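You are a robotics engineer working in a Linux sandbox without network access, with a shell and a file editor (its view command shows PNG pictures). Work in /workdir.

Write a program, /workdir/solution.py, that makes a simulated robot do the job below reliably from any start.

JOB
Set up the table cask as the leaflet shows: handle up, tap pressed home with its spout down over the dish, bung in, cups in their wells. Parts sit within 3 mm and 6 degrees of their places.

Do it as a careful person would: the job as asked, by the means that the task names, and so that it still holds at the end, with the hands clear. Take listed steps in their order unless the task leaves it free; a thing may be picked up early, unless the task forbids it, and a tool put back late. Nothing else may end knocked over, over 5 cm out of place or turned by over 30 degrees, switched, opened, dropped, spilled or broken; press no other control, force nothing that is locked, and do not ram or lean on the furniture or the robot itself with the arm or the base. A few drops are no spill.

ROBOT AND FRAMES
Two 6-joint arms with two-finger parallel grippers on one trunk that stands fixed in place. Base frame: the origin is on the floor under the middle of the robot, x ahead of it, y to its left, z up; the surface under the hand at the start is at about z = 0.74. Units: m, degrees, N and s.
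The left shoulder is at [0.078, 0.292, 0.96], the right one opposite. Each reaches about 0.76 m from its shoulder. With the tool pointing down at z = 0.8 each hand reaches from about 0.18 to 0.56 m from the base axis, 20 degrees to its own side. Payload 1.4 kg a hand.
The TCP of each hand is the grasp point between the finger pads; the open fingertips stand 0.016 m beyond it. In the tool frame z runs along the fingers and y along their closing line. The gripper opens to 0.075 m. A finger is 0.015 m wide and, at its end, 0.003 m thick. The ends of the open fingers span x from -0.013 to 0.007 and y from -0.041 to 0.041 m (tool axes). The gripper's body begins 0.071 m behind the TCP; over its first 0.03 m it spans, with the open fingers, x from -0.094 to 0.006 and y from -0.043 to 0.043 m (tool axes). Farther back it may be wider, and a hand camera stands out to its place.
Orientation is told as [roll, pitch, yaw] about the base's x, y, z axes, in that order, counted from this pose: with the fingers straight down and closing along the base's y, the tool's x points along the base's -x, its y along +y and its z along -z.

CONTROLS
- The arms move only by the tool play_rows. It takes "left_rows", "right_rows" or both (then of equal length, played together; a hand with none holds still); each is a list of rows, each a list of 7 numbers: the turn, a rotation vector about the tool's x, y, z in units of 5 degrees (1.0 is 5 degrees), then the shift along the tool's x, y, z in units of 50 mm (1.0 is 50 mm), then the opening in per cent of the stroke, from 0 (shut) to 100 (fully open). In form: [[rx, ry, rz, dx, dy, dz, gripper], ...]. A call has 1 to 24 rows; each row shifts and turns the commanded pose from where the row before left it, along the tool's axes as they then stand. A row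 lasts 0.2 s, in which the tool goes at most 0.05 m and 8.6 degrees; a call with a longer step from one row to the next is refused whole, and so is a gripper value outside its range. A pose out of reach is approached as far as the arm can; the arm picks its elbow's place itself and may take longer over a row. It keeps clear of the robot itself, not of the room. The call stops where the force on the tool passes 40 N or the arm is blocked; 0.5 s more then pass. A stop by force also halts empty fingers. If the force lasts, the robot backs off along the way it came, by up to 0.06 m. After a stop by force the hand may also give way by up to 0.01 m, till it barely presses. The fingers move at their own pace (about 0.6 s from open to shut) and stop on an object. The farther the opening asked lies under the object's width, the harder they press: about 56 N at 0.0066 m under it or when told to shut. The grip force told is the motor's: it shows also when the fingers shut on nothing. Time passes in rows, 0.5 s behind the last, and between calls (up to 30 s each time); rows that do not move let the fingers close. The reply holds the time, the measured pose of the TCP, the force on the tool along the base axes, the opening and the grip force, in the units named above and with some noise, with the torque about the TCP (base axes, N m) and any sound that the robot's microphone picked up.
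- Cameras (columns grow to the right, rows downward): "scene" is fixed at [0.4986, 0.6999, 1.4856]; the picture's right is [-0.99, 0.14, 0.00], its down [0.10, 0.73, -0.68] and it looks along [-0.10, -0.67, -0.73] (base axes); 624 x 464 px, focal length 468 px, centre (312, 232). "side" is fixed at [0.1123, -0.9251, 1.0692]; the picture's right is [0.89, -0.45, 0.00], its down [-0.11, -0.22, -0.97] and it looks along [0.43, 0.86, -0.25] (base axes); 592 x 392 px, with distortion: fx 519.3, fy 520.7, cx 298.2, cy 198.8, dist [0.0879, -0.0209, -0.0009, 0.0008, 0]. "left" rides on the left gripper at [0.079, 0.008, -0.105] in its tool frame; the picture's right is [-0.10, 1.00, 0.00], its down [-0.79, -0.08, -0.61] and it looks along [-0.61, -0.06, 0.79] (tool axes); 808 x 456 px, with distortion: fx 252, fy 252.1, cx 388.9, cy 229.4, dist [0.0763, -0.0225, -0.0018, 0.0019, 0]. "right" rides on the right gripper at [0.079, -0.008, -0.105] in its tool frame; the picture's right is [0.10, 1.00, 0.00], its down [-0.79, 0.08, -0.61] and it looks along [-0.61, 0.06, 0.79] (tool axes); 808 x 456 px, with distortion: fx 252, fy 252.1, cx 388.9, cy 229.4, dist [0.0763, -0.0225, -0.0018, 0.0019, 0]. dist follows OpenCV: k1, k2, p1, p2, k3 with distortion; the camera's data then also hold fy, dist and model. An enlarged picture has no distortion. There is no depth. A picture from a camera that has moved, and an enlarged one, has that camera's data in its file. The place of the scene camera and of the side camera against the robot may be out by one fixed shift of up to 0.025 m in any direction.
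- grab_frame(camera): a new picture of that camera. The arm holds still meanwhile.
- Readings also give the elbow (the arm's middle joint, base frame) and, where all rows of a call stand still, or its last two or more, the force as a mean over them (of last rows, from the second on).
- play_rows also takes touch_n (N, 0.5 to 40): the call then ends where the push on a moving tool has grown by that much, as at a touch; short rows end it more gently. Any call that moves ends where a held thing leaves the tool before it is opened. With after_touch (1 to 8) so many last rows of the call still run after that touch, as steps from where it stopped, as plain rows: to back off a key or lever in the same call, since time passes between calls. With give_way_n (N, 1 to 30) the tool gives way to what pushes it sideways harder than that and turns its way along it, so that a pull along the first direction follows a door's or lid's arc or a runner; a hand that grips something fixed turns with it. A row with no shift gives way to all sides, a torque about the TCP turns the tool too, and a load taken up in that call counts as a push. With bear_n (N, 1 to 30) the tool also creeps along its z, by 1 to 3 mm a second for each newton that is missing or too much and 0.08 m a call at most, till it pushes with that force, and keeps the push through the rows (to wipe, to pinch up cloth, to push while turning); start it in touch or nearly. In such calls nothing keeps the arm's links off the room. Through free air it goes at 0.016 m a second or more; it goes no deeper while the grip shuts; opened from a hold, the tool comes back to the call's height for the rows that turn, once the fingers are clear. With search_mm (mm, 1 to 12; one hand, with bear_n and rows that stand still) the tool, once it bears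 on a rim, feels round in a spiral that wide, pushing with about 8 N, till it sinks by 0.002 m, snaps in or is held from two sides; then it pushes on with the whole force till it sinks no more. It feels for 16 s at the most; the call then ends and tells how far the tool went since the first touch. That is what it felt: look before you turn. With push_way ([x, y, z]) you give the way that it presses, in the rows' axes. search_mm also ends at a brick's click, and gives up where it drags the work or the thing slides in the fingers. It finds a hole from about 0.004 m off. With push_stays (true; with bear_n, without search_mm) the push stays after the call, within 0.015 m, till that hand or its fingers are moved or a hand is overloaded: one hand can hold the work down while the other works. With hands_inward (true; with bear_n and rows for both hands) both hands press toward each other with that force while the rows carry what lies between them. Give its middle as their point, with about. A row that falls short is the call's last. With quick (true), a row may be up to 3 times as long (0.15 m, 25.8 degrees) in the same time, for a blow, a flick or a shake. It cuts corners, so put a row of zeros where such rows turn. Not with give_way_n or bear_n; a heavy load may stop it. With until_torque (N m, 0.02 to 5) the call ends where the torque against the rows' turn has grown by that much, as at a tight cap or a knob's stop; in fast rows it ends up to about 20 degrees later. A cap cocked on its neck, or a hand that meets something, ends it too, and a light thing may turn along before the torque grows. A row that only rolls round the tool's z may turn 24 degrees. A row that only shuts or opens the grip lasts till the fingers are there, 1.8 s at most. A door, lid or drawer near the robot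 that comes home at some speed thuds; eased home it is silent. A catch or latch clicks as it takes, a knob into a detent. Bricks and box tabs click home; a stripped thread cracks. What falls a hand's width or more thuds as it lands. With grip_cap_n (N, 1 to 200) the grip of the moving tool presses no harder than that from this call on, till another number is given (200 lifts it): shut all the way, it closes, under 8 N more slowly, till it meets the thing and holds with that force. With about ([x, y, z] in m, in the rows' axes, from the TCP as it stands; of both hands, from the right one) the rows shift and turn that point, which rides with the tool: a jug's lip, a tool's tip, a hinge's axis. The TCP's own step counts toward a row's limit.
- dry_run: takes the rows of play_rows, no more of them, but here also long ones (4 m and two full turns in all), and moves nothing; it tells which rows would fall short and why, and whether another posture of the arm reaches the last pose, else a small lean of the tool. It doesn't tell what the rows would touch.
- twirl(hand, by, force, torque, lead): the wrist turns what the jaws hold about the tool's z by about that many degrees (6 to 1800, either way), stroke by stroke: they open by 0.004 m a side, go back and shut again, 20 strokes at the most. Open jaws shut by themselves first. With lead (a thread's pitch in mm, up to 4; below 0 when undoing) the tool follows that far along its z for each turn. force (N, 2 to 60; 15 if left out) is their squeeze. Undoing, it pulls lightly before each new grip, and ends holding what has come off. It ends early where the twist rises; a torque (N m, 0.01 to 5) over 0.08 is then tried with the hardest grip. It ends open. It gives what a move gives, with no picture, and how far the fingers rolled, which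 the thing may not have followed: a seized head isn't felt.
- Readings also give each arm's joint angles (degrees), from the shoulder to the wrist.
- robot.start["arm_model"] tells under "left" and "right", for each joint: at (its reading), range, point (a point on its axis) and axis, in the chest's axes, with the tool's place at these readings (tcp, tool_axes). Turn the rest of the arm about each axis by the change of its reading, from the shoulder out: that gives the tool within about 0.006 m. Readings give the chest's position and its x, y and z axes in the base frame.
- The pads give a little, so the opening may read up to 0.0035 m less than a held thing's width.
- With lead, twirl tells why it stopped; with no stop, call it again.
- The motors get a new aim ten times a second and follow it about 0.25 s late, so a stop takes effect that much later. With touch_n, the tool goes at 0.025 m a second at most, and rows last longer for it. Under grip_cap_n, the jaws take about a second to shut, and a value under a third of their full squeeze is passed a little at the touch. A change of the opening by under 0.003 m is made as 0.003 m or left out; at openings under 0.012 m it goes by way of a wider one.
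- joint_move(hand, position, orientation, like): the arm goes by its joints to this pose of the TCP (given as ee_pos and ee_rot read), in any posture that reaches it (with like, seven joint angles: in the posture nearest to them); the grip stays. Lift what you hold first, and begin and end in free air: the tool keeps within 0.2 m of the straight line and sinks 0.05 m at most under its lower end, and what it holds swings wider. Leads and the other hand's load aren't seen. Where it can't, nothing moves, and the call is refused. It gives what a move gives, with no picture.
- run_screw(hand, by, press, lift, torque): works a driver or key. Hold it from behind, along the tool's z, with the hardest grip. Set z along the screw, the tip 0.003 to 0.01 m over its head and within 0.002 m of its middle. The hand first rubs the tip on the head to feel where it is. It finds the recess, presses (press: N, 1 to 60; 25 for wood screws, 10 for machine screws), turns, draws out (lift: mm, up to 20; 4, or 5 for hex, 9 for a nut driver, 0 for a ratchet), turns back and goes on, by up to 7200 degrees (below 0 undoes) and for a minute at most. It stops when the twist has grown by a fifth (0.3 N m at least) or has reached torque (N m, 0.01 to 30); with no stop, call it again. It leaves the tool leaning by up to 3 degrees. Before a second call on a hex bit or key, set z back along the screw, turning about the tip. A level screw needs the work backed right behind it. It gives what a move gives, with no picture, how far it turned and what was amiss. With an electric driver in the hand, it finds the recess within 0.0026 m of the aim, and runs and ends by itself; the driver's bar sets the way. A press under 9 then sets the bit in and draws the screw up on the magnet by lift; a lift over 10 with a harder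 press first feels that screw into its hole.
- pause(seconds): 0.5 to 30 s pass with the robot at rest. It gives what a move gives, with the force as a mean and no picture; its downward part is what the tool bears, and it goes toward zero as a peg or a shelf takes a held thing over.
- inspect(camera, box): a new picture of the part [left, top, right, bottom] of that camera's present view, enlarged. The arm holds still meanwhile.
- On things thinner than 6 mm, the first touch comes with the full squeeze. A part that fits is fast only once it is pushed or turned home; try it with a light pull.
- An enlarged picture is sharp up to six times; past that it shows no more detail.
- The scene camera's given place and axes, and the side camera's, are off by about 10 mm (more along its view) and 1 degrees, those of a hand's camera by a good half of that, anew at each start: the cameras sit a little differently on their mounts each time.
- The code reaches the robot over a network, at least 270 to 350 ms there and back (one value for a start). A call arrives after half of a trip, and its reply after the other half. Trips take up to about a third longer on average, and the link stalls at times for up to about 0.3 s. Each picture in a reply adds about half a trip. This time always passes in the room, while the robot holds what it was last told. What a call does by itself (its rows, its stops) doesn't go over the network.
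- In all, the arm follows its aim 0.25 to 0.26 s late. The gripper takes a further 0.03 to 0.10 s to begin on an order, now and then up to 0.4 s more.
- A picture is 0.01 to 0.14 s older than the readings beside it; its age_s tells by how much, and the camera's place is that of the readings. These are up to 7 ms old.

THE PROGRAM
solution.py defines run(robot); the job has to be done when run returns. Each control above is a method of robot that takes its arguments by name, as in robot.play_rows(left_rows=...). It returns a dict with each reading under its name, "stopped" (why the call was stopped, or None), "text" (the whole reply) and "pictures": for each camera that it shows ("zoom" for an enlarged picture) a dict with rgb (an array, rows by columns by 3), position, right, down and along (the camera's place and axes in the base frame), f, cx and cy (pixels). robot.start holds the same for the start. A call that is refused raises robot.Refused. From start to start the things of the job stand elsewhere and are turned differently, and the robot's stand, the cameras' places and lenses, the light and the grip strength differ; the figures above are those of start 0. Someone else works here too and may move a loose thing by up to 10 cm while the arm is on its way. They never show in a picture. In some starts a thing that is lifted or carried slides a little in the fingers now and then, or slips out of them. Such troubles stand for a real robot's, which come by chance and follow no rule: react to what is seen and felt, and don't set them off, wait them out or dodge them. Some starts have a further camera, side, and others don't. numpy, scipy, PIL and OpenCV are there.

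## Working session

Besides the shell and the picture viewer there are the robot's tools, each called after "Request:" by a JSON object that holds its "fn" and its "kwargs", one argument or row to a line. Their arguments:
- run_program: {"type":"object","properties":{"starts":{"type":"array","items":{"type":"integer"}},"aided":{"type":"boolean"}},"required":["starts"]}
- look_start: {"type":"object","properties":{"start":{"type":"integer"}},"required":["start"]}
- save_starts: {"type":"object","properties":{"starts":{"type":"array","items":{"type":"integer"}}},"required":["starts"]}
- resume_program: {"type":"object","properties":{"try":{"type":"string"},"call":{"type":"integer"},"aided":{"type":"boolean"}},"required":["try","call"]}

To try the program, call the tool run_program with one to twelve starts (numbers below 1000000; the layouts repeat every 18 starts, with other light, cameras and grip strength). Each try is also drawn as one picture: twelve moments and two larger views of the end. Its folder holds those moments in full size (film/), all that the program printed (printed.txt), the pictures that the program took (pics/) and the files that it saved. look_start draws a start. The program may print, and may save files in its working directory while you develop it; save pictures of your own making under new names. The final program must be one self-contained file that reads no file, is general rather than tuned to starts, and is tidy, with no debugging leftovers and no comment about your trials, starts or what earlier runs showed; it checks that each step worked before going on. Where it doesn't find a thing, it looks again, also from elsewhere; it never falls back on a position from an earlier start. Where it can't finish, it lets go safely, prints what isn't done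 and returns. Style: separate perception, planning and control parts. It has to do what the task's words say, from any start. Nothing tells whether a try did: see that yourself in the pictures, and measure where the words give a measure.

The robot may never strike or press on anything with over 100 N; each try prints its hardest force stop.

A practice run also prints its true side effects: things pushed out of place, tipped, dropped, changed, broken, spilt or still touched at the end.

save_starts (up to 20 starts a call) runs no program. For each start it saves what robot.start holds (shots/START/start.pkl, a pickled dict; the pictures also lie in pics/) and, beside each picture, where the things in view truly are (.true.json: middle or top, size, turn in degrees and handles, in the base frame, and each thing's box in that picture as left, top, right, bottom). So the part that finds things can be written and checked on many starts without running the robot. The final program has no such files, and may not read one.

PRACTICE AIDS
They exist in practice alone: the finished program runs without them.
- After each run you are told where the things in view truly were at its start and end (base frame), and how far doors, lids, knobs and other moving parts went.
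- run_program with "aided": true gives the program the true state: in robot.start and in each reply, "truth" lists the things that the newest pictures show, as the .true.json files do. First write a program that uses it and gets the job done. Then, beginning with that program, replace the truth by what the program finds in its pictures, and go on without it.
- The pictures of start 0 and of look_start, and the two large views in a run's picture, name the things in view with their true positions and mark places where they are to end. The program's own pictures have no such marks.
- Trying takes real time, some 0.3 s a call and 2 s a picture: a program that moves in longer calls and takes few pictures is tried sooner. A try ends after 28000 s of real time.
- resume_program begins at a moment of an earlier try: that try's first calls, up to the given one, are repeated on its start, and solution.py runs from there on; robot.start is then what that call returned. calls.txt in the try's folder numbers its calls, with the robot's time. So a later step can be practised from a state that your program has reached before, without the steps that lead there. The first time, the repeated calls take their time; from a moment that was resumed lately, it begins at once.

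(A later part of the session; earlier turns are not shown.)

```bash
cd /workdir && cat src/64_plan.py src/66_tow.py
```

```text
class Stop:
    """A pose on a thing's way, with each arm's Stations for bringing it there and for taking it on.

    In the air, giver holds the thing at the joint angles q.
    """

    def __init__(self, T, bring, take, cost=0.0, giver=None, q=None):
        self.T, self.bring, self.take, self.cost, self.giver, self.q = T, bring, take, cost, giver, q

    def least(self, grasps):
        return min(((take.costs + grasps.costs).min() for take in self.take.values()), default=np.inf)


class OneGrasp:
    """Stands for Stations where only the grasp k is of use."""

    def __init__(self, T, grasps, k):
        self.tools, self.ways = T @ grasps.tools, np.zeros((len(grasps.costs), 3))
        self.costs = np.where(np.arange(len(grasps.costs)) == k, 0, np.inf)


class Move:
    """One carry: an arm takes a thing with the grasp k at one stop and leaves it at the next.

    via are the stops between the first and the last one of the whole chain.
    """

    def __init__(self, limb, grasps, k, chain, cost):
        self.limb, self.cost, self.via, self.in_air = limb, cost, chain[1:-1], bool(chain[1].giver)
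        self.width, self.opening = grasps.widths[k], grasps.openings[k]
        take, bring = chain[0].take[limb], chain[1].bring[limb]
        self.start = chain[0].T
        self.grasp, self.take_way = inverse(self.start) @ take.tools[k], take.ways[k]
        self.goal, self.leave_way = bring.tools[k] @ inverse(self.grasp), bring.ways[k]


def counter_force(T, tools):
    """The force by which tools on the cask at T bear a unit push on the tap and keep the cask from tipping."""
    points = (inverse(T) @ tools @ shift(PAD))[..., :3, 3]
    return T[:3, 2] - np.multiply.outer((points[..., 1] - TAP_SEAT[1, 3]) / (112 * MM - points[..., 2]), Z)


def most_force(limb, q, force):
    """How many times a force the soft arm can put forth before it lags so far that it is stopped."""
    frames = limb.frames(q)
    J = jacobian(frames, (frames[..., 6, :, :] @ shift(PAD))[..., :3, 3])
    lags = np.einsum('...ij,...i->...j', J[..., :3, :], force) / STIFFNESS
    turned = norm(np.einsum('...ij,...j->...i', J[..., 3:, :], lags))
    room = np.where(lags > 0, JOINT_HIGH - q, q - JOINT_LOW) + np.sign(lags) * limb.zero.value + 2 * DEG
    return np.minimum(42 * DEG / turned, (np.minimum(room, 28 * DEG) / (abs(lags) + 1e-9)).min(-1))


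class Planner:
    TABLE_COST = 4
    HANDOVER_COST = 8

    def __init__(self, world):
        self.world = world
        self.rng = np.random.default_rng(0)

    def park(self, limb):
        """Joint angles that keep an arm out of the other's way."""
        return np.array([-limb.sign * 75, -15, 100, 80, 0, 0]) * DEG

    def space(self, limb, without=()):
        """An arm's space while the other one is parked."""
        return Space(self.world, limb, without, self.park(self.world.other(limb)))

    def viewpoint(self, limb, point):
        """Joint angles at which the hand points at a spot of the table from well above all things."""
        places = self.rng.uniform((0.24, point[1] - 0.2, 1.0), (0.5, point[1] + 0.2, 1.12), (400, 3))
        tools = frame(point - places, np.cross(Z, places - limb.root[:3, 3]), places)
        q = limb.solve(tools)
        fine = limb.margin(q) > 5 * DEG
        if not fine.any():
            return None
        free = Space(self.world, limb).clearance(q[fine], STROKE) >= FAR
        return q[fine][free][np.argmin(tools[fine][free, 2, 2])] if free.any() else None

    def stop(self, thing, T, grasps, up=Z, cost=0.0):
        stations = {limb: Stations(self.space(limb, [thing]), thing.kind, T, grasps, up,
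                                   len(grasps.costs) - 1 if limb is thing.limb else None)
                    for limb in self.world.limbs}
        return Stop(T, stations, stations, cost)

    def hold(self, limb, tap):
        """The Move by which an arm takes hold of the seated cask, well away from the tap's place."""
        cask = self.world.one(CASK)
        grasps = clear_of(cask_holds(), cask, self.world.riders(cask))
        stations = Stations(self.space(limb, [cask, tap]), CASK, cask.T, grasps, lift=0)
        k = np.flatnonzero(np.isfinite(stations.costs))
        if not len(k):
            return None
        q = limb.solve(stations.tools[k])
        balls = ball_centres(limb.frames(q))
        room = (norm(balls - apply(cask.T @ TAP_SEAT, [0, 0.03, 0.12])) - BALL_RADII).min(1)
        weakness = np.maximum(23 - most_force(limb, q, counter_force(cask.T, stations.tools[k])), 0)
        costs = stations.costs[k] + grasps.costs[k] + 60 * np.maximum(0.16 - room, 0) + 0.7 * weakness
        return Move(limb, grasps, k[costs.argmin()], [Stop(cask.T, {limb: stations}, {limb: stations})] * 2,
                    costs.min())

    def seat_stop(self, thing, seat, grasps):
        """The stop at a seat. One arm has the tap by its barrel while the other holds the cask."""
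        if seat.kind is not TAP:
            return self.stop(thing, shift(seat.up * seat.loose) @ seat.T, grasps, seat.up)
        stations = {}
        for limb in self.world.limbs:
            hold = self.hold(self.world.other(limb), thing)
            if hold:
                space = Space(self.world, limb, [thing], hold.limb.solve(hold.goal @ hold.grasp), [hold.width])
                stations[limb] = Stations(space, TAP, seat.T, grasps, seat.up,
                                          len(grasps.costs) - 1 if limb is thing.limb else None)
                most = np.nan_to_num(most_force(limb, limb.solve(stations[limb].tools), -seat.up))
                weakness = 3 * (1 - grasps.tools[:, 2, 2] ** 2) + 0.6 * np.maximum(42 - most, 0)
                stations[limb].costs += np.where(grasps.widths > 14 * MM, hold.cost + weakness, np.inf)
        return Stop(seat.T, stations, stations)

    def handover(self, thing, grasps, k, giver, q):
        """The stop where the giver, at the joint angles q, holds a thing out with the grasp k."""
        tool = giver.frames(q)[6]
        T = tool @ inverse(grasps.tools[k])
        taker = self.world.other(giver)
        space = Space(self.world, taker, [thing], q, [grasps.widths[k], grasps.openings[k]])
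        return Stop(T, {giver: OneGrasp(T, grasps, k)},
                    {taker: Stations(space, thing.kind, T, grasps, tool[:3, 2])}, self.HANDOVER_COST, giver, q)

    def stands(self, thing, count):
        """So many ways to stand a thing down, drawn from those not far from how it is turned now."""
        stands = np.array(thing.kind.stands)
        turns = angle_between(stands[:, 2, :3], thing.T[2, :3])
        turns[abs(stands[:, 2, 2] - stands[turns.argmin(), 2, 2]) > 0.5] = np.inf
        return stands[np.argmin(turns + self.rng.uniform(0, 100 * DEG, (count, len(stands))), 1)]

    def table_poses(self, thing, goal, haste=1, rest=None):
        """Poses on free parts of the table: first the roomy ones and, with haste, those on the way."""
        kind, count = thing.kind, 3000
        rests = self.stands(thing, count) if rest is None else rest[None]
        side = 0.55 - kind.radius / 2
        spots = np.c_[self.rng.uniform((0.24, -side), (0.66, side), (count, 2)), np.full(count, TABLE_Z)]
        poses = (shift(spots) @ spin(Z, self.rng.uniform(0, 2 * np.pi, count))
                 @ shift(-apply(rests, kind.middle[None])[:, 0] * [1, 1, 0]) @ rests)
        room = np.clip(1.5 * (0.21 - abs(spots[:, 0] - 0.45)) + 0.06, 0, 0.12)
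        for other in self.world.known():
            if not other.goes_with(thing):
                local = apply(inverse(other.T), spots + 20 * MM * Z)
                room = np.min([room] + [solid.distance(local) for solid in other.kind.solids], 0)
        detour = norm(spots - thing.middle) + norm(spots - goal[:3, 3])
        poses = poses[np.argsort((0.3 + 0.7 * haste) * detour - 5 * room + self.rng.uniform(0, 0.5, count))]
        return poses[self.space(self.world.limbs[0], [thing]).solid_gap(poses, kind.points) > 20 * MM]

    def table_stops(self, thing, poses, grasps):
        return (self.stop(thing, T, grasps, cost=self.TABLE_COST) for T in poses)

    def promising(self, thing, poses, grasps, last):
        """Those of the poses, the best first, at which a thing can be had in a way that suits the stop last."""
        best = np.full(len(poses), np.inf)
        for limb, bring in last.bring.items():
            space, wanted = self.space(limb, [thing]), bring.costs + grasps.costs
            for k in np.argsort(wanted + self.rng.uniform(0, 6, len(wanted)))[:16]:
                costs = np.where(wanted[k] + 2 < best, 0, np.inf)
                if tips_over(thing.kind, poses[0], grasps.tools[k]):
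                    for tilted in TIPPING[::-4]:
                        costs = rate(space, poses @ tilted @ grasps.tools[k], grasps.widths[k], costs)
                costs = rate(space, poses @ grasps.tools[k], grasps.openings[k], costs)
                best = np.minimum(best, costs + wanted[k])
        order = np.argsort(best + self.rng.uniform(0, 3, len(best)))
        yield from poses[order[np.isfinite(best[order])]]

    def air_stops(self, thing, grasps, stops):
        """Handovers from grasps that can be had at one of the stops to grasps that suit the goal."""
        givers = [(limb, take.costs + grasps.costs) for stop in stops if stop is not stops[1]
                  for limb, take in stop.take.items() if np.isfinite(take.costs).any()]
        while givers and thing.kind is not CASK:
            giver, costs = givers[int(len(givers) * self.rng.uniform() ** 3)]
            taker = self.world.other(giver)
            wanted = stops[1].bring[taker].costs if taker in stops[1].bring else np.zeros(len(costs))
            k, j = (np.argmin(c + self.rng.uniform(0, 5, len(c)))
                    for c in (costs, np.where(np.isfinite(wanted), wanted, 99) + grasps.costs))
            tools = pose(Rotation.random(300, self.rng).as_matrix(),
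                         self.rng.uniform((0.3, -0.08, 0.92), (0.5, 0.08, 1.1), (300, 3)))
            q = giver.solve(tools)
            met = tools @ inverse(grasps.tools[k]) @ grasps.tools[j]
            ease = np.minimum(giver.margin(q), taker.margin(taker.solve(met)))
            q = q[np.argmax(ease)]
            if ease.max() > 8 * DEG and self.space(giver, [thing]).clearance(q[None], STROKE)[0] >= FAR:
                yield self.handover(thing, grasps, k, giver, q)
            else:
                yield Stop(None, {}, {})

    def first_stop(self, thing):
        """The thing's grasps, the one that holds it now being the last, and the stop where it is."""
        grasps = clear_of(grasps_of(thing.kind), thing, self.world.riders(thing))
        if thing.kind is CASK and thing.tumbled:
            grasps = grasps + rolled_cask_grasps()
        holder = thing.limb
        if not holder:
            first = self.stop(thing, thing.T, grasps)
            if thing.kind.radius < SMALL and first.least(grasps) > 13:
                grasps = sum((askew(self.space(limb, [thing]), thing, grasps, self.rng)
                              for limb in self.world.limbs), grasps)
                first = self.stop(thing, thing.T, grasps)
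            return grasps, first
        grasps = grasps + Grasps([inverse(thing.place.value)], [holder.opening + 2 * MM], 0, 0.2)
        first = self.handover(thing, grasps, len(grasps.costs) - 1, holder, holder.q)
        first.take[holder] = first.bring[holder]
        return grasps, first

    def next_move(self, thing, seat, before=None):
        """The first carry of the cheapest chain that brings a thing to a seat, or None.

        The stops of the Move before are tried first.
        """
        grasps, first = self.first_stop(thing)
        stops = [first, self.seat_stop(thing, seat, grasps)]
        floor = stops[0].least(grasps) + stops[1].least(grasps)
        if not np.isfinite(floor):
            return None
        for stop in before.via if before else ():
            if not stop.giver:
                stops.append(self.stop(thing, stop.T, grasps, cost=stop.cost))
            else:
                unlike = norm((stop.T @ grasps.tools - stop.giver.frames(stop.q)[6]).reshape(-1, 16))
                for k in {unlike.argmin(), len(unlike) - 1 if stop.giver is thing.limb else unlike.argmin()}:
                    stops.append(self.handover(thing, grasps, k, stop.giver, stop.q))

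        def carries(a, b):
            return {limb: a.take[limb].costs + b.bring[limb].costs + grasps.costs + b.cost + 0.1
                    for limb in a.take if limb in b.bring}

        def more_stops():
            poses = self.table_poses(thing, seat.T)
            roomy = self.table_stops(thing, poses, grasps)
            apt = self.table_stops(thing, self.promising(thing, poses, grasps, stops[1]), grasps)
            yield itertools.islice(roomy, 12)
            while True:
                yield itertools.chain(itertools.islice(apt, 8), itertools.islice(roomy, 6),
                                      itertools.islice(self.air_stops(thing, grasps, stops), 20))

        batches = more_stops()
        known = {}
        for batch in range(12):
            for a, b in itertools.product(stops, stops):
                if (a, b) not in known:
                    known[a, b] = min((c.min() for c in carries(a, b).values()), default=np.inf)
            lengths = np.array([[known[a, b] for b in stops] for a in stops])
            total, after = dijkstra(lengths.T, indices=1, return_predecessors=True)
            if total[0] < max(floor + 8 + 5 * batch, before.cost if before else 0):
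                break
            stops += list(next(batches))
        if after[0] < 0:
            return None
        chain = [0]
        while chain[-1] != 1:
            chain.append(after[chain[-1]])
        limb, costs = min(carries(first, stops[chain[1]]).items(), key=lambda item: item[1].min())
        return Move(limb, grasps, costs.argmin(), [stops[k] for k in chain], total[0])

    def move_aside(self, thing, rest=None):
        """The Move that leaves a thing on a free and handy part of the table, or None.

        A held thing that can't be stood there is brought down just as it hangs in the fingers.
        """
        grasps, first = self.first_stop(thing)
        moves = []
        for count, stop in enumerate(self.table_stops(thing, self.table_poses(thing, thing.T, 0, rest)[:120], grasps)):
            for limb in [thing.limb] if thing.limb else self.world.limbs:
                costs = (first.take[limb].costs + stop.bring[limb].costs + grasps.costs
                         + 2 * min(stop.least(grasps), 50))
                if np.isfinite(costs.min()):
                    moves.append(Move(limb, grasps, costs.argmin(), [first, stop], costs.min()))
            if len(moves) > 12 or moves and count > 40:
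                break
        if not moves and thing.limb and rest is None:
            hanging = frame(-Z, Y) @ thing.place.value
            lowest = min(apply(hanging, thing.kind.points)[:, 2].min(), -FINGERTIP - 1 * MM)
            return self.move_aside(thing, shift(-lowest * Z) @ hanging)
        return min(moves, key=lambda move: move.cost, default=None)

    def pick_cost(self, thing):
        grasps, first = self.first_stop(thing)
        return first.least(grasps)

    def shut_in(self, seats):
        """The small things that will be hard to take when the cask lies in its saddles."""
        small = [thing for thing in self.world.known() if thing.kind.radius < SMALL and not thing.base]
        with self.world.imagined():
            for thing, seat in zip([*self.world.all(SADDLE), self.world.one(CASK)],
                                   [seat for seat in seats if seat.kind in (SADDLE, CASK)]):
                thing.mount(seat.base, seat.place, 1, 1)
            later = {thing: self.pick_cost(thing) for thing in small}
        return [thing for thing in small if later[thing] > 15 or later[thing] > max(self.pick_cost(thing) + 3, 9)]


class Towing:
    """Plans a short slide of the rack or the plinth where the arms can't work well at its place."""

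    EASY = 3.5
    SHIFTS = [(0, 0)] + [(length, angle) for length in (19, 38) for angle in (90, 135, 180, 225, 270)]
    TURNS = (0, -12, 12, -18, 18, -23, 23)

    def __init__(self, world, planner):
        self.world, self.planner = world, planner

    def rack_tasks(self):
        """For each saddle in the rack, the nearer one first, a function that rates taking it out."""
        saddles = sorted(self.world.riders(self.world.one(RACK)), key=lambda saddle: saddle.T[0, 3])

        def rate(k):
            for saddle in saddles[:k]:
                saddle.known = False
            return self.planner.pick_cost(saddles[k])
        return [functools.partial(rate, k) for k in range(len(saddles))]

    def plinth_tasks(self, seats, empty):
        """For each empty seat, a function that rates filling it once those before it are filled."""
        spare = [thing for thing in self.world.things if not any(seat.holds(thing) for seat in seats)]
        things = [spare.pop([thing.kind for thing in spare].index(seat.kind)) for seat in empty]

        def rate(k):
            for thing, seat in zip(things[:k], empty):
                thing.mount(seat.base, seat.place, 1, 1)
            grasps = grasps_of(empty[k].kind)
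            return self.planner.seat_stop(things[k], empty[k], grasps).least(grasps) - 8 * (empty[k].kind is TAP)
        return [functools.partial(rate, k) for k in range(len(empty))]

    def strain(self, base, T, task):
        """How much harder than easy a task is with the base at the pose T."""
        with self.world.imagined():
            base.put(T, 1, 1)
            return np.clip(task() - self.EASY, 0, 100)

    def crowding(self, base, T):
        """The cost of what the base meets on its way to T; only the empty block may be nudged."""
        move = pose_twist(inverse(base.T) @ T)
        poses = np.array([base.T @ twist_pose(share * move) for share in (0, 0.35, 0.7, 1)])
        cost = 0
        for other in self.world.known():
            if not other.goes_with(base):
                gaps = body_gap(other.kind.solids, other.T)(poses, surface_points(base.kind.mesh, 8 * MM))
                lack = min(gaps[0] - 1 * MM, 8 * MM) - gaps.min()
                if lack > 0:
                    cost += 3 + lack / (4 * MM) if other.kind is BLOCK and lack < 18 * MM else np.inf
        return cost

    def carry(self, base, T):
        """The cheapest (handle, Move) that slides the base to the pose T."""
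        best = None
        for handle in [base] if base.kind is PLINTH else self.world.riders(base):
            grasps = clear_of(tow_grasps(handle.kind), handle, self.world.riders(handle))
            slide = T @ inverse(base.T)
            for limb in self.world.limbs:
                take = Stations(self.planner.space(limb, [handle]), handle.kind, handle.T, grasps, lift=0)
                with self.world.imagined():
                    base.put(T, 1, 1)
                    leave = Stations(self.planner.space(limb, [handle]), handle.kind, handle.T, grasps, lift=0)
                same = norm((slide @ take.tools - leave.tools).reshape(-1, 16)) < 1e-3
                costs = np.where(same, take.costs + leave.costs + grasps.costs, np.inf)
                if costs.min() < (best[1].cost if best else np.inf):
                    chain = [Stop(handle.T, {}, {limb: take}), Stop(None, {limb: leave}, {})]
                    best = handle, Move(limb, grasps, costs.argmin(), chain, costs.min())
        return best

    def plan(self, base, home, tasks):
        """The (handle, Move) that best eases the tasks and keeps the base near home, or None."""
        strains = [self.strain(base, base.T, task) for task in tasks]
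        tasks = [tasks[k] for k in np.argsort(strains)[::-1]]
        options = [(3 + length / 25 + (turn_ / 16) ** 2,
                    shift(about_z(angle) * length * MM) @ home @ spin(Z, turn_ * DEG))
                   for length, angle in self.SHIFTS for turn_ in self.TURNS]
        least, best = sum(strains), None
        for cost, T in sorted(options, key=lambda option: option[0]):
            if cost < least:
                cost += self.crowding(base, T)
            if cost < least:
                cost += self.strain(base, T, tasks[0])
            tow = self.carry(base, T) if cost < least else None
            cost += 0.2 * tow[1].cost if tow else np.inf
            for task in tasks[1:]:
                if cost < least:
                    cost += self.strain(base, T, task)
            if cost < least:
                least, best = cost, tow
        return best
```

```bash
cd /workdir && cat src/45_eyes.py src/20_robot.py dev/dbg.py
```

```text
# ======================================================================================
# Perception: measuring things that are about where they are thought to be
# ======================================================================================

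GOOD_MATCH, SURE_MATCH = 0.6, 0.82
UPSETS = [(0.03, 0.03, 0), (2, 2, 0), (8, 12, 0), (2, 2, 0.25)]
GREAT_UPSETS = [(8, 12, 0), (14, 12, 0), (8, 25, 0.2), (15, 30, 0.2), (15, 30, 0)]
LANDMARKS = (PLINTH, CASK, SADDLE)
ANCHORS = (PLINTH, LEAFLET, CASK, RACK, BLOCK)
CUBE = np.array(list(itertools.product((-1, 1), repeat=3)))


class Eyes:
    def __init__(self, robot, world):
        self.robot, self.world, self.filter = robot, world, world.filter
        self.rng = np.random.default_rng(0)

    def zoom(self, camera, points=None):
        """A picture of these points of the room, or of all that the camera sees."""
        box_ = [0, 0, *map(int, camera.size)]
        if points is not None:
            box_ = camera.box_around(apply(inverse(camera.T), points))
        return Picture(self.robot.inspect(camera=camera.name, box=box_)['pictures']['zoom'])

    def find_mount(self, limb):
        """Learns how the hand's camera sits from the edges of its own empty fingers."""
        camera = self.world.hand_cameras[limb]
        fingers = finger_mesh(limb.opening, FINGER[3:])
        reach = apply(limb.T, fingers.ends.reshape(-1, 3))
        picture = self.zoom(camera, np.concatenate([reach + corner * 12 * MM for corner in CUBE]))
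        guess = camera.mount.guess().inverse()
        fit = fit_mesh(fingers, picture, guess.T, self.filter.cov_of(guess), None, self.rng)
        if fit and fit.match > GOOD_MATCH:
            self.filter.learn(guess, fit.T, fit.weight / 4, fit.pull / 4)
            return True
        return False

    def anchors(self):
        return [thing for thing in self.world.known() if thing.kind in ANCHORS and not thing.limb]

    def oriented(self, camera):
        """Whether it is well known where the things are as seen from this camera."""
        anchors = self.anchors()
        if not anchors:
            return True
        guess = camera.guess().inverse() @ anchors[0].guess()
        R = guess.T[:3, :3]
        return np.trace((R @ self.filter.cov_of(guess)[:3, :3] @ R.T)[:2, :2]) < (7 * MM) ** 2

    def orient(self, camera, picture):
        """Finds a camera's place from all the large things at once. Tells whether it could."""
        anchors = self.anchors()
        if anchors and not self.oriented(camera):
            first = anchors[0]
            meshes = [thing.kind.mesh.moved(inverse(first.T) @ thing.T) for thing in anchors]
            guess = camera.guess().inverse() @ first.guess()
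            fits = [fit_mesh(sum(meshes[1:], meshes[0]), picture, guess.T, self.filter.cov_of(guess) * widen,
                             self.world.screens(camera)(*anchors), self.rng) for widen in (1, 1, 2.5)]
            fit = max(filter(None, fits), key=lambda fit: fit.merit, default=None)
            if fit is None or fit.match < GOOD_MATCH or fit.outline.length < 500:
                return False
            self.filter.learn(guess, fit.T, np.linalg.inv(spread(3, 0.6)))
        for thing in anchors:
            if thing.kind in LANDMARKS:
                self.track(thing, [(camera, picture)], UPSETS[:1])
        return self.oriented(camera)

    def outline(self, thing, camera, picture, screen):
        """The thing's outline in a picture, or None where too little of it is in sight."""
        T = inverse(camera.T) @ thing.T
        points = apply(T, thing.kind.points)
        if not np.any(picture.holds(picture.project(points)) & (points[:, 2] > 0)):
            return None
        outline = Outline(thing.kind.mesh, T, picture, screen)
        enough = outline.length > 90 and outline.share > (0.3 if thing.kind.radius < 0.04 else 0.08)
        return outline if enough else None

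    def measure(self, thing, shots):
        """Learns from a thing in some pictures. Gives how well it then matches them, or None."""
        for camera, picture in shots:
            screen = self.world.screens(camera)(thing)
            if self.outline(thing, camera, picture, screen):
                guess = camera.guess().inverse() @ thing.guess()
                fit = fit_mesh(thing.kind.mesh, picture, guess.T, self.filter.cov_of(guess), screen, self.rng)
                if fit and fit.match > GOOD_MATCH:
                    self.filter.learn(guess, fit.T, fit.weight, fit.pull)
        found = np.array(list(self.matches(thing, shots).values()))
        return float(np.average(found[:, 0], weights=np.minimum(found[:, 1], 600))) if len(found) else None

    def matches(self, thing, shots):
        """For each camera that shows a thing, the share of its outline that is on edges, and its length."""
        found = {}
        for camera, picture in shots:
            outline = self.outline(thing, camera, picture, self.world.screens(camera)(thing))
            if outline:
                found[camera] = edge_match(picture, outline), outline.length
        return found

    def track(self, thing, shots, upsets):
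        """Measures a thing that may have been upset. Gives how well it matches: 0 if lost, None if unseen.

        Each upset is its shift and turn, and how far the arms' joints are off (millimetres, degrees).
        """
        before = kept = self.filter.save()
        best = 0
        for *upset, wander in upsets:
            if wander and best:
                break
            self.filter.restore(before)
            thing.loosen(*upset)
            for limb in self.world.limbs:
                self.filter.loosen(limb.wander, np.eye(6) * (wander * DEG) ** 2)
            match = self.measure(thing, shots)
            if match is None:
                break
            if match > max(best + 0.04, GOOD_MATCH):
                best, kept = match, self.filter.save()
            if best > SURE_MATCH:
                break
        self.filter.restore(kept)
        return best if best or match is not None else None

    def in_sight(self, camera, thing, view=None):
        """The share of a thing that a camera sees, or would see from the pose view."""
        points = apply(inverse(camera.T if view is None else view) @ thing.T, thing.kind.points)
        return np.mean(camera.holds(points) & ~self.world.screens(camera, view)(thing).hides(points))

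    def shots(self, thing, spot=None, cameras=None, rim=14 * MM):
        """A close picture of a thing, and of the point spot, from each camera that sees the thing."""
        shots = []
        for camera in self.world.cameras if cameras is None else cameras:
            if self.oriented(camera) and self.in_sight(camera, thing) > 0.15:
                guess = camera.guess().inverse() @ thing.guess()
                room = rim + 2.5 * np.sqrt(np.trace(self.filter.cov_of(guess)[:3, :3]))
                points = apply(thing.T, thing.kind.points)
                if spot is not None:
                    points = np.r_[points, spot + CUBE * 12 * MM]
                shots.append((camera, self.zoom(camera, np.concatenate([points + c * room for c in unit(CUBE)]))))
        return shots

    def look(self, thing, **options):
        """Measures a thing and the large ones about it. Gives those that don't match their places."""
        shots = self.shots(thing, **options)
        others = [other for other in self.world.known() if other.kind in LANDMARKS and not other.goes_with(thing)]
        strayed = [other for other in others if self.track(other, shots, UPSETS[:2]) == 0]
        return [thing] * (self.track(thing, shots, UPSETS) == 0) + strayed

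    def try_places(self, thing, places, cov, rim):
        """Measures a thing from each of these places on its base. Of good matches, keeps the one that explains most."""
        shots = self.shots(thing, rim=rim)
        before = self.filter.save()
        best = 0, before
        for place in places:
            self.filter.restore(before)
            thing.place.value = place
            self.filter.loosen(thing.place, cov)
            if (self.measure(thing, shots) or 0) > GOOD_MATCH:
                evidence = sum((2 * match - 1) * length for match, length in self.matches(thing, shots).values())
                best = max(best, (evidence, self.filter.save()), key=lambda tried: tried[0])
        self.filter.restore(best[1])
        return best[1] is not before

    def find_handle(self, cask):
        """Tries the cask in every turn about its axis, and end for end, since its body matches in all of them."""
        turns = spin(Z, np.arange(0, 360, 18) * DEG)
        turns = np.r_[turns, at(0, 0, 140) @ spin(Y, np.pi) @ turns]
        turns = turns[apply(cask.T @ turns, CASK.points)[..., 2].min(1) > TABLE_Z - 6 * MM]
        self.try_places(cask, cask.place.value @ turns, spread((2, 2, 0.5), (0, 0, 6)), 45 * MM)

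    def find_in_hand(self, thing):
        """Looks for a held thing that has slid in the jaws, or has swung about their closing line."""
        if self.track(thing, self.shots(thing, rim=40 * MM), GREAT_UPSETS):
            return True
        swings = shift(PAD) @ spin(Y, np.arange(-90, 91, 12) * DEG) @ shift(-PAD)
        return self.try_places(thing, swings @ thing.place.value, spread(4, 5), 30 * MM + thing.kind.radius / 2)


# ======================================================================================
# The robot's model
# ======================================================================================

JOINT_AXES = np.array([Z, Y, Y, Y, X, Z])
JOINT_STEPS = np.array([(0, 0, 0), (20, 0, 0), (0, 0, 264), (-60, 0, 245), (0, 0, 74), (0, 0, 0)]) * MM
TOOL_STEP = at(44, 0, 166.3)
JOINT_LOW = np.array([-140, -86, 19, -87, -82, -117]) * DEG
JOINT_HIGH = np.array([140, 116, 173, 87, 82, 117]) * DEG
LINK_MASSES = [(1, 1.24, (0, 0, 0.13)), (2, 0.85, (-0.054, 0, 0.12)), (3, 0.46, (0, 0, 0.054)),
               (4, 0.35, (0.03, 0, 0)), (5, 0.6, (0, 0, 0.07))]
STIFFNESS = np.array([80, 80, 80, 10, 10, 10])
GRAVITY = -9.81 * Z
STROKE = 75 * MM
FINGERTIP = 15 * MM
PAD = 9 * MM * Z


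def link_frames(q):
    """Frames of the six links and of the tool, from the arm's base; q may be a stack."""
    frames = [np.eye(4)]
    for axis, step, angle in zip(JOINT_AXES, JOINT_STEPS, np.moveaxis(q, -1, 0)):
        frames.append(frames[-1] @ pose(turn(np.multiply.outer(angle, axis)), step))
    return np.stack(frames[1:] + [frames[-1] @ TOOL_STEP], -3)


def joint_angles(tool):
    """Joint angles, elbow up, for a tool pose from the arm's base; NaN where it is too far."""
    R = tool[..., :3, :3]
    wrist = tool[..., :3, 3] - R @ TOOL_STEP[:3, 3]
    heading = np.arctan2(wrist[..., 1], wrist[..., 0])
    M = turn(np.multiply.outer(-heading, Z)) @ R
    pitch = np.arctan2(M[..., 0, 2], M[..., 2, 2]) % (2 * np.pi)
    upper, fore, short = norm(JOINT_STEPS[2:5])
    out = norm(wrist[..., :2]) - JOINT_STEPS[1, 0] - short * np.sin(pitch)
    up = wrist[..., 2] - short * np.cos(pitch)
    cosine = (out ** 2 + up ** 2 - upper ** 2 - fore ** 2) / (2 * upper * fore)
    bend = np.arccos(np.where(abs(cosine) <= 1, cosine, np.nan))
    shoulder = np.arctan2(out, up) - np.arctan2(fore * np.sin(bend), upper + fore * np.cos(bend))
    elbow = bend + np.arctan2(-JOINT_STEPS[3, 0], JOINT_STEPS[3, 2])
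    return np.stack([heading, shoulder, elbow, pitch - shoulder - elbow,
                     -np.arcsin(np.clip(M[..., 1, 2], -1, 1)), np.arctan2(M[..., 1, 0], M[..., 1, 1])], -1)


def jacobian(frames, point):
    """Shift of a point of the hand and turn of the hand for each joint, in the frames' axes."""
    axes = np.einsum('...jab,jb->...ja', frames[..., :6, :3, :3], JOINT_AXES)
    levers = np.asarray(point)[..., None, :] - frames[..., :6, :3, 3]
    return np.swapaxes(np.concatenate([np.cross(axes, levers), axes], -1), -1, -2)


def joint_torques(frames, point, force):
    """Torques that a force on a point of the hand puts on the joints."""
    return np.einsum('...ij,...i->...j', jacobian(frames, point)[..., :3, :], force)


def own_weight(frames):
    torques = 0
    for link, mass, centre in LINK_MASSES:
        point = frames[..., link, :3, :3] @ centre + frames[..., link, :3, 3]
        torques = torques + joint_torques(frames, point, mass * GRAVITY) * (np.arange(6) <= link)
    return torques


# A finger's sections in the tool's frame: z, its x range, its y range beyond half the opening.
FINGER = np.array([(-66, -94, 7, 4, 24), (-58, -94, 7, 4, 24), (-51.7, -75, 6.7, 3.3, 23.8),
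                   (-43.3, -56.5, 6.5, 2.8, 20.7), (-12, -29.3, 6.5, 0.8, 7.5),
                   (5, -14, 6.3, 0, 4.5), (14.9, -4.2, 6.4, 0, 2.7)])
CARRIAGE = box((-94, -48, -87), (7, 48, -58)).blank()


def finger_mesh(opening, sections=FINGER):
    """Both fingers, with a crease along the inner edge that faces the hand's camera."""
    half = opening / 2 / MM
    meshes = []
    for side, crease in ((1, 1), (-1, 2)):
        rings = []
        for z, x0, x1, inner, outer in sections:
            y0, y1 = sorted([side * (half + inner), side * (half + outer)])
            rings.append([(x0, y0, z), (x1, y0, z), (x1, y1, z), (x0, y1, z)])
        meshes.append(loft(rings))
        meshes[-1].crease[crease:-4:4] = True
    return meshes[0] + meshes[1]


def finger_points():
    """Points on the faces of each finger of a shut hand."""
    points = []
    for z in (15, 11, 6, 1, -5, -11, -17, -23, -30, -37, -44, -51, -58):
        x0, x1, inner, outer = (np.interp(z, FINGER[:, 0], column) for column in FINGER.T[1:])
        count = 2 + int((x1 - x0) / (6 + (15 - z) / 20))
        points += [(x, y, z) for x in np.linspace(x0, x1, count) for y in (inner, outer)]
    return {side: np.array(points) * [MM, side * MM, MM] for side in (1, -1)}


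FINGER_POINTS = finger_points()

# Balls (x, y, z, radius) that cover the arm, for each of its frames.
ARM_BALLS = {
    1: [(0, 0, z, 48 if z in (0, 264) else 38) for z in range(0, 265, 44)],
    2: [(-35, 0, 20, 42)] + [(-60, 0, z, 36) for z in range(45, 246, 40)],
    3: [(0, 0, 0, 44), (-57, 0, 74, 40), (-30, 0, 45, 36), (25, 0, 55, 28)],
    4: [(0, 0, 0, 38), (0, 0, 30, 35)],
    6: [(-44, 0, -105, 35), (-88, 0, -100, 22)]
       + [(x, 0, -118, 11) for x in (0, 20, 40, 60)]
       + [(x, y, z, 6) for x, z in ((98.5, -118.5), (90.3, -108), (79, -116.5), (87.3, -127.3)) for y in (-15, 0, 15)]
       + [(x, y, -75, 15) for x in (-84, -58, -30, -4) for y in (-37, -13, 13, 37)],
}
ARM_BALLS = {link: np.array(balls) * MM for link, balls in ARM_BALLS.items()}
BALL_RADII = np.concatenate([balls[:, 3] for balls in ARM_BALLS.values()])
BALL_LINKS = np.array([link for link, balls in ARM_BALLS.items() for _ in balls])
SLAB = box((-90, -450, 790), (170, 450, 856))
TRUNK = Kind('trunk', SLAB, [SLAB, rod((0, 0, 800), (0, 0, 1700), 45, 12)]
             + [rod((60, y, 800), (60, y, 890), 55, 12) for y in (-300, 300)])


def ball_centres(frames):
    return np.concatenate([apply(frames[..., link, :, :], balls[:, :3])
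                           for link, balls in ARM_BALLS.items()], -2)
import time, traceback
from PIL import Image
np.set_printoptions(precision=3,suppress=True,linewidth=170)
NAMES={'cask plinth':PLINTH,'cask saddle':SADDLE,'table cask':CASK,'wooden bung':BUNG,'drip dish':DISH,'tasting cup':CUP,'brass tap':TAP,'tap block':BLOCK,'saddle rack':RACK}
class D: job=None; n=0; t=0; calls=0; log=None; reply=None; t0=time.time(); rocks=0
def log(*a):
    if D.log is None: D.log=open('log.txt','w')
    print(f'{D.calls:4d} {D.t:6.0f}',*a,file=D.log,flush=True)
def say(*a): log(*a); print(D.calls,*a)
def tw(A,B): return (pose_twist(inverse(A)@B)/np.repeat([MM,DEG],3)).round(1)
def wrap(cls,name):
    old=getattr(cls,name)
    def deco(f): setattr(cls,name,lambda s,*a,**k:f(lambda:old(s,*a,**k),s,*a,**k))
    return deco
def save(camera,picture,tag=''):
    w=D.job.world; im=np.ascontiguousarray(picture.rgb.copy()); scr=w.screens(camera); C=inverse(camera.T)
    for th in w.known():
        o=Outline(th.kind.mesh,C@th.T,picture,scr(th),300)
        if len(o)==0: continue
        off,st=edge_peaks(picture,o,3); good=(st*np.exp(-0.5*off**2)).max(1)>0.15
        for u,g in zip(o.pixels,good): cv2.circle(im,tuple(np.round(u*16).astype(int)),12,(0,255,0) if g else (255,0,255),-1,cv2.LINE_AA,4)
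    Image.fromarray(im).save(f'v{D.calls:04d}{tag}_{camera.name}.jpg',quality=85)
def dump(tag=''):
    import pickle
    w=D.job.world; ix=lambda b:None if b is None else ('L',w.limbs.index(b)) if isinstance(b,Limb) else ('T',w.things.index(b))
    pickle.dump(dict(f=w.filter.save(),things=[(ix(t.base),t.known) for t in w.things],limbs=[(l.aim,l.reading,l.torques,l.opening) for l in w.limbs],homes={w.things.index(k):v for k,v in D.job.homes.items()},
        start=D.start,sockets=[(t.socket,t.tumbled) for t in w.things],arms=[(a.droop,a.friction,a.grip,a.gripped,a.exit) for a in D.job.hands.arms.values()],calls=D.calls),open(f'w{D.calls:04d}{tag}.pkl','wb'))
LAST={}
def check_truth(truth):
    for t in truth:
        if t['name'] in NAMES and 'centre' in t:
            c=np.array(t['centre']); best=None
            for x in D.job.world.all(NAMES[t['name']]):
                p=apply(x.T,x.kind.points)
                for m in (x.middle,(p.min(0)+p.max(0))/2):
                    if best is None or norm(c-m)<norm(best[1]): best=x,c-m
            x,d=best
            if x.known and norm(d-LAST.get(x,np.zeros(3)))>12*MM: LAST[x]=d; log('      TRUTH',t['name'],c,'off',(d/MM).round())
class Proxy:
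    def __init__(s,r): s.r=r; s.start=r.start; s.Refused=r.Refused
    def __getattr__(s,k):
        def f(**kw):
            r=getattr(s.r,k)(**kw); D.calls+=1; D.t=r.get('t',D.t)
            if k!='inspect': D.reply=r
            elif r.get('truth') and D.job.seats:
                try: check_truth(r['truth'])
                except Exception as e: log('truth?',e)
            if r.get('stopped'): log('STOPPED',k,r['stopped'].replace('stopped in row','row').split(';')[0][:90])
            for l in r['text'].split('\n'):
                if 'sound' in l.lower() or 'heard' in l.lower(): log('SOUND',l[:100])
            return r
        return f
@wrap(Eyes,'track')
def _(old,s,thing,shots,upsets):
    T=thing.T; m=old(); main=len(upsets)>2
    if main and (m is None or m<0.8 or far_apart(T,thing.T,4*MM,6*DEG)) or m==0: log('    track',thing.kind.name,'main' if main else 'mark',m and round(m,2),[c.name for c,_ in shots],tw(T,thing.T))
    if main and m is not None and m<0.7:
        for c,p in shots: save(c,p)
    return m
@wrap(Finder,'identify')
def _(old,s,things,camera,middle):
    th=old(); log('  identify',camera.name,things[-1].kind.name,middle[:2],'->',th and (th.kind.name,th.middle,round(yaw_of(th.T)/DEG),th.T[2,:3].round(1))); return th
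@wrap(Job,'survey')
def _(old,s):
    old(); out=''
    for t in s.robot.start.get('truth',[]):
        if t['name'] in NAMES:
            d=[norm((x.middle-t['centre'])[:2]) for x in s.world.all(NAMES[t['name']]) if x.known]
            if not d or min(d)>0.008: out+=f" {t['name']} {d and round(min(d)*1e3)}"
    say('survey missing',[t.kind.name for t in s.missing()],'off:',out)
    for c in s.world.cameras: save(c,s.eyes.zoom(c),'s')
    dump('s')
@wrap(Job,'fetch')
def _(old,s,thing): log('FETCH',thing.kind.name,thing.middle); old(); log('  fetched',thing.middle)
@wrap(Hands,'put_down')
def _(old,s,thing,move,by_sight=True): old(); log('  put down',thing.kind.name,'air' if move.in_air else 'table',tw(move.goal,thing.T))
@wrap(Arm,'follow')
def _(old,s,path,*a,**k):
    q0=s.limb.q; old(); d=(s.limb.q-path[-1])/DEG
    if abs(d).max()>3: log('    lag',s.limb.name,d.round(1),'path',(np.r_[[q0],path[-3:]]/DEG).round().astype(int).tolist(),D.reply['text'].split('\n')[0][:150])
@wrap(Hands,'grasp')
def _(old,s,thing,move,*a):
    try: old()
    except Strayed: log('    missed? opening',round(move.limb.opening/MM,1),tw(thing.T@move.grasp,move.limb.T)); raise
@wrap(Eyes,'find_handle')
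def _(old,s,cask): T=cask.T; old(); log('  find_handle',tw(T,cask.T))
@wrap(Eyes,'find_in_hand')
def _(old,s,th): T=th.T; r=old(); log('  find_in_hand',r,tw(T,th.T)); return r
@wrap(Tapping,'push_home')
def _(old,s):
    l=s.helper.limb; log('    helper',l.name,'most',round(most_force(l,l.q,counter_force(s.cask.T,l.T))),l.T[:3,2].round(1),'pusher',round(most_force(s.limb,s.limb.q,-s.seat.up))); dump('p'); n=D.pushes=0; r=old()
    say('tap',r,'at',s.seat.forces[D.pushes-1],'N drift',round(s.cradle.errors(s.cask)[0]/MM)); return r
@wrap(Job,'recover')
def _(old,s,trouble): dump('t'); D.troubles=getattr(D,'troubles',0)+1; log('TROUBLE',trouble,'@',[f.name for f in traceback.extract_tb(trouble.__traceback__) if f.name not in('_','<lambda>')][-3:]); return old()
@wrap(Job,'fill')
def _(old,s,seat):
    log('FILL',seat.kind.name,seat.T[:3,3]); dump(); old()
    th=min(s.world.all(seat.kind),key=lambda t:seat.errors(t)[0]); e=seat.errors(th); log('  =>',f'{e[0]/MM:.1f} mm {e[1]/DEG:.1f} deg',tw(seat.T,th.T))
    if not seat.holds(th): log('off',seat.kind.name,tw(seat.T,th.T))
@wrap(Planner,'next_move')
def _(old,s,thing,seat,before=None):
    t=time.time(); m=old()
    log('  plan',m and (m.limb.name,''.join('A' if x.giver else 'T' for x in m.via),round(m.cost,1),round(m.width/MM),(m.grasp[:3,3]/MM).round(),m.grasp[:3,2].round(1)),f'{time.time()-t:.0f}s'); return m
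@wrap(Hands,'pick')
def _(old,s,thing,move): old(); log('  picked',round(move.limb.opening/MM,1),tw(move.grasp,inverse(thing.place.value)))
@wrap(Hands,'tow')
def _(old,s,base,handle,move):
    T=base.T; g=move.goal@inverse(handle.T)@T; log('TOW',base.kind.name,tw(T,g),move.limb.name,move.width); old(); say('towed',base.kind.name,tw(T,g)[[0,1,5]],'got',tw(T,base.T)[[0,1,5]])
@wrap(Arm,'rock')
def _(old,s,*a): D.rocks+=1; return old()
@wrap(Arm,'line_up')
def _(old,s,tool,point,way,gap,tol,tries=10):
    n=D.rocks; m=old()
    if tries: D.last=f'    line_up J{s.lead_joint(point,way)+1} {D.rocks-n} rocks {m/MM:.2f}'
    else: log(D.last,f'seen {m/MM:.2f}')
    return m
@wrap(Seating,'look_after_push')
def _(old,s):
    old(); w=s.hands.world; pl=w.one(PLINTH); x=''; D.pushes=getattr(D,'pushes',0)+1
    if s.seat.kind is TAP: x=f" cask {tw(pl.T@CASK_SEAT,s.seat.base.T)} sad {[round(float(np.arcsin((inverse(pl.T)@t.T)[1,2])/DEG),1) for t in w.all(SADDLE)]}"
    log('    pushed',tw(s.seat.base.T@s.place,s.thing.T),x)
def slim(st):
    st={k:v for k,v in st.items() if k!='text'}; st['pictures']={k:{**p,'rgb':p['rgb'].shape} for k,p in st['pictures'].items()}; return st
def fat(st):
    st=dict(st); st['pictures']={k:{**p,'rgb':np.zeros(p['rgb'],np.uint8)} for k,p in st['pictures'].items()}; return st
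def restore(j,d):
    w=j.world; w.filter.restore(d['f'])
    for t,(b,k) in zip(w.things,d['things']):
        t.known=k; t.base=None if b is None else (w.limbs if b[0]=='L' else w.things)[b[1]]
        if t.limb: t.limb.held=t
    for t,v in zip(w.things,d.get('sockets',[(None,False)]*14)): t.socket,t.tumbled=v
    for l,v in zip(w.limbs,d['limbs']): l.aim,l.reading,l.torques,l.opening=v
    for a in j.hands.arms.values(): a.grip=0 if a.limb.held else 100*a.limb.opening/STROKE; a.gripped=a.limb.opening
    for a,v in zip(j.hands.arms.values(),d.get('arms',[])): a.droop,a.friction,a.grip,a.gripped,a.exit=v
    j.homes={w.things[k]:v for k,v in d['homes'].items()}; j.seats=leaflet_steps(w); D.calls=d['calls']
STATE=None
def experiment(j): j.finish()
def run(robot):
    p=Proxy(robot)
    if STATE:
        import pickle,base64,zlib
        d=pickle.loads(zlib.decompress(base64.b64decode(STATE))); D.start=d['start']; p.start=fat(D.start); D.job=j=Job(p); restore(j,d)
    else: D.start=slim(robot.start); D.job=j=Job(p)
    try: experiment(j) if STATE else j.run()
    finally:
        say('errors',' '.join(f"{s.kind.name[:3]} {min(s.errors(t) for t in j.world.all(s.kind))[0]/MM:.1f}/{min(s.errors(t) for t in j.world.all(s.kind))[1]/DEG:.1f}" for s in j.seats),f'troubles {getattr(D,"troubles",0)} t {D.t:.0f} real {time.time()-D.t0:.0f}')
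```

```bash
cd /workdir && cat src/10_shapes.py && cat dev/pre.py dev/lg.sh dev/resume.py && ls runs | tail -15
```

```text
# ======================================================================================
# The kit: shapes of its parts (in millimetres) and where the leaflet puts them
# ======================================================================================

class Kind:
    """What all things of one kind have in common.

    pieces are meshes whose hulls make up the solid. rests are the poses in which the thing can
    lie on a level face at height zero, and stands those in which it may be put down. copies is how
    many turns about its z leave it the same.
    """

    def __init__(self, name, mesh, pieces=None, rests=(np.eye(4),), stands=None, copies=1, mass=0.0):
        self.name, self.mesh, self.mass = name, mesh, mass
        self.rests, self.stands = rests, stands or rests
        self.solids = [Solid(piece.triangles) for piece in pieces or [mesh]]
        self.round = copies > 2
        self.same = spin(Z, np.arange(copies) * 2 * np.pi / copies)
        corners = mesh.triangles.reshape(-1, 3)
        self.middle = (corners.min(0) + corners.max(0)) / 2
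        self.radius = norm(corners - self.middle).max()
        self.points = surface_points(mesh, np.clip(self.radius / 4, 6 * MM, 18 * MM))


def lying(mesh, up):
    """The rest of a mesh on that face of its hull whose inner normal is nearest to up."""
    faces = ConvexHull(mesh.triangles.reshape(-1, 3)).equations
    face = faces[np.argmin(faces[:, :3] @ unit(up))]
    return shift(0, 0, -face[3]) @ pose(swing(-face[:3], Z))


PLINTH_TOP = 24
WELL_DEPTH = 11
CUP_WELLS = [(98, 50), (-98, 50), (98, -40), (-98, -40)]
DISH_WELL = (0, -73)
SLOTS = [(0, 77), (0, -7)]
RACK_TOP = 17
RACK_SLOTS = [(0, 30), (0, -30)]
BLOCK_TOP = 20
BLOCK_HOLES = [(-30, 0, 5.8), (30, 0, 6.7)]


def plinth_kind():
    body = box((-130, -110, 0), (130, 110, PLINTH_TOP))
    rims = [circle(*well, 18.85) for well in CUP_WELLS] + [circle(*DISH_WELL, 24.9)]
    rims += [rectangle(*slot, 70.3, 12.4) for slot in SLOTS]
    return Kind('plinth', sum((mark(rim, PLINTH_TOP) for rim in rims), body))


def block_kind():
    body = box((-60, -30, 0), (60, 30, BLOCK_TOP))
    return Kind('tap block', sum((mark(circle(*hole), BLOCK_TOP) for hole in BLOCK_HOLES), body))


def saddle_kind():
    """The origin is in the middle of the shoulders; the tenon points down."""
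    def both_sides(half):
        return half + [(-x, z) for x, z in half[::-1]]

    horn = [(44, 29.8), (54, 73.7), (44, 73.7), (14, 43.8)]
    foot = [(50, 0), (50, 11.7), (44, 29.8)]
    mesh = plate(both_sides([(35, -10), (35, 0)] + foot + horn[1:]), -5.8, 5.8, hub=(0, 5))
    pieces = [both_sides(foot + horn[-1:]), horn, both_sides(horn)[4:], both_sides([(35, -10), (35, 0)])]
    return Kind('saddle', mesh, [plate(piece, -6, 6) for piece in pieces],
                [lying(mesh, Y), lying(mesh, Z)], [lying(mesh, Z)], copies=2, mass=0.04)


def cask_kind():
    """The origin is in the middle of the blind head; z points to the tap, y to the handle."""
    low = [(43.9, 0), (44.7, 1.75), (46.9, 14), (49.9, 32), (51.7, 50), (52.4, 58)]
    staves = low + [(51.85, 70)] + [(r, 140 - z) for r, z in low[::-1]]
    body = lathe([(0, 2), (38, 2), (38, 0)] + staves + [(38, 140), (38, 138), (0, 138)], 20,
                 (2, 4, 5, 7, 8, 10, 11, 13, 14, 16), round_=False)
    tap_boss = rod((0, -20, 137), (0, -20, 152), 12, 24, (2,)) + mark(circle(0, -20, 5.8, 20), 152)
    bung_boss = rod((0, 0, 40), (0, 0, 63), 12, 24, (2,)) + mark(circle(0, 0, 6.4, 20), 63)
    handle = [rod((0, 82, 70), (0, 82, 114), 7.8)]
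    handle += [rod((0, 40, z), (0, 77, z), 2.75, 12, ()) for z in (62, 122)]
    handle += [rod((0, 77, z), (0, 82, end), 2.75, 8, ()).blank() for z, end in ((62, 70), (122, 114))]
    pieces = [body, tap_boss, bung_boss.moved(shift(0, 0, 32 * MM) @ spin(X, -90 * DEG))] + handle
    mesh = sum(pieces[1:], body)
    rests, stands = ([np.eye(4), *shift(0, 0, 51.75 * MM) @ spin(X, 90 * DEG) @ spin(Z, np.array(rolls) * DEG)]
                     for rolls in ((9, -63, 63, -117, 117), range(-63, 64, 18)))
    return Kind('cask', mesh, pieces, rests, stands, mass=0.3)


def tap_kind():
    """The origin is at the shoulder; z points to the front, y to the key."""
    key = plate([(11.8, 27), (11.8, 29), (10.6, 30.1), (-10.6, 30.1), (-11.8, 29), (-11.8, 27),
                 (-10.6, 25.8), (10.6, 25.8)], 14.3, 22.7)
    key.crease[:] = False
    barrel = lathe([(0, -11), (3.95, -11), (5.46, -9.5), (5.46, 0), (8.95, 0), (8.95, 38), (7, 40), (0, 40)],
                   24, (1, 3, 4, 6))
    rest = [rod((0, 0, 28), (0, -24, 28), 4, 16), rod((0, 0, 28), (0, 15.3, 28), 3.5, 16), key]
    mesh = sum(rest, barrel)
    pieces = [rod((0, 0, -11), (0, 0, 0), 5.5, 12), rod((0, 0, 0), (0, 0, 40), 9, 12)] + rest
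    sides = [shift(0, 0, 9 * MM) @ pose(swing((x, 0.2, 0), Z)) for x in (0.98, -0.98)]
    return Kind('tap', mesh, pieces, sides + [lying(mesh, -Z)], sides, mass=0.06)


def turned_kind(name, profile, creases, side, mass, pieces=None):
    mesh = lathe(profile, 32, creases)
    rests = [lying(mesh, up) for up in (Z, -Z, side)]
    return Kind(name, mesh, pieces or [lathe(profile, 16)], rests, rests[:1], 60, mass)


def leaflet_kind():
    """The origin is in the middle of the sheet's foot; the sheet leans back towards x."""
    sheet = box((0, -210, 0), (2, 210, 303)).moved(shift(0, 0, 2 * MM) @ spin(Y, 29.3 * DEG))
    return Kind('leaflet', sheet + box((0, -210, 0), (191, 210, 2)))


PLINTH = plinth_kind()
RACK = Kind('saddle rack', box((-60, -55, 0), (60, 55, RACK_TOP)), copies=2)
BLOCK = block_kind()
LEAFLET = leaflet_kind()
SADDLE = saddle_kind()
CASK = cask_kind()
TAP = tap_kind()
DISH = turned_kind('dish', [(0, 0), (24, 0), (24, 22), (20.8, 22), (20.8, 3), (0, 3)], (1, 2, 3), X, 0.03)
CUP = turned_kind('cup', [(0, 0), (17.1, 0), (18.15, 17), (20.2, 33), (22, 46), (18.9, 46), (15, 4), (0, 4)],
                  (1, 4, 5), (1, 0, 0.1), 0.03)
BUNG = turned_kind('bung', [(0, 0), (4.85, 0), (6.25, 1.4), (6.25, 11), (11, 11), (11, 27), (9, 29), (0, 29)],
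                   (1, 3, 4, 5, 6), X, 0.01, [rod((0, 0, 0), (0, 0, 11), 6.25), rod((0, 0, 11), (0, 0, 29), 11)])


FLAT_TOPS = {PLINTH: PLINTH_TOP * MM, RACK: RACK_TOP * MM, BLOCK: BLOCK_TOP * MM}


def at(*millimetres):
    return shift(np.array(millimetres) * MM)


RACK_SEATS = [at(*slot, RACK_TOP) for slot in RACK_SLOTS]
SADDLE_SEATS = [at(*slot, PLINTH_TOP) for slot in SLOTS]
DISH_SEAT = at(*DISH_WELL, PLINTH_TOP - WELL_DEPTH)
CUP_SEATS = [at(*well, PLINTH_TOP - WELL_DEPTH) for well in CUP_WELLS]
CASK_SEAT = at(0, 105, PLINTH_TOP + 100) @ spin(X, 90 * DEG)
TAP_SEAT = at(0, -20, 152)
BUNG_SEAT = at(0, 52, 32) @ spin(X, -90 * DEG)
import sys,time,glob; sys.path.insert(0,'/workdir/dev')
from load import load
globals().update(load(extra=['/workdir/dev/aid.py']))
#!/bin/bash
# lg.sh RUN [from-pattern] : condensed log
grep -v "mark 0" /workdir/runs/$1/log.txt | sed 's/np.float64//g; s/array//g; s/; the commanded pose is now the measured one//; s/  */ /g' | awk -v p="${2:-.}" '$0~p{f=1} f' | cut -c1-${W:-190}
"""python dev/resume.py RUN DUMP [extra.py]: builds solution.py to go on from that dump."""
import sys,pickle,re,base64,zlib,subprocess
run,name=sys.argv[1:3]; d=pickle.load(open(f'/workdir/runs/{run}/{name}.pkl','rb'))
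if 'start' not in d:
    st=pickle.load(open(f"/workdir/shots/{run.split('start')[1]}/start.pkl",'rb')); st={k:v for k,v in st.items() if k!='text'}
    st['pictures']={k:{**p,'rgb':p['rgb'].shape} for k,p in st['pictures'].items()}; d['start']=st; d['calls']=int(name[1:5])
open('/tmp/state.py','w').write('STATE=%r\n'%base64.b64encode(zlib.compress(pickle.dumps(d))).decode())
subprocess.run(['python','/workdir/build.py','/workdir/dev/dbg.py','/tmp/state.py']+sys.argv[3:]); print('resume',run,'call',d['calls'])
027_start39
028_start33
029_start24
029_start25
029_start26
029_start27
029_start28
029_start29
029_start30
029_start31
029_start32
029_start33
029_start34
029_start38
030_start38
```

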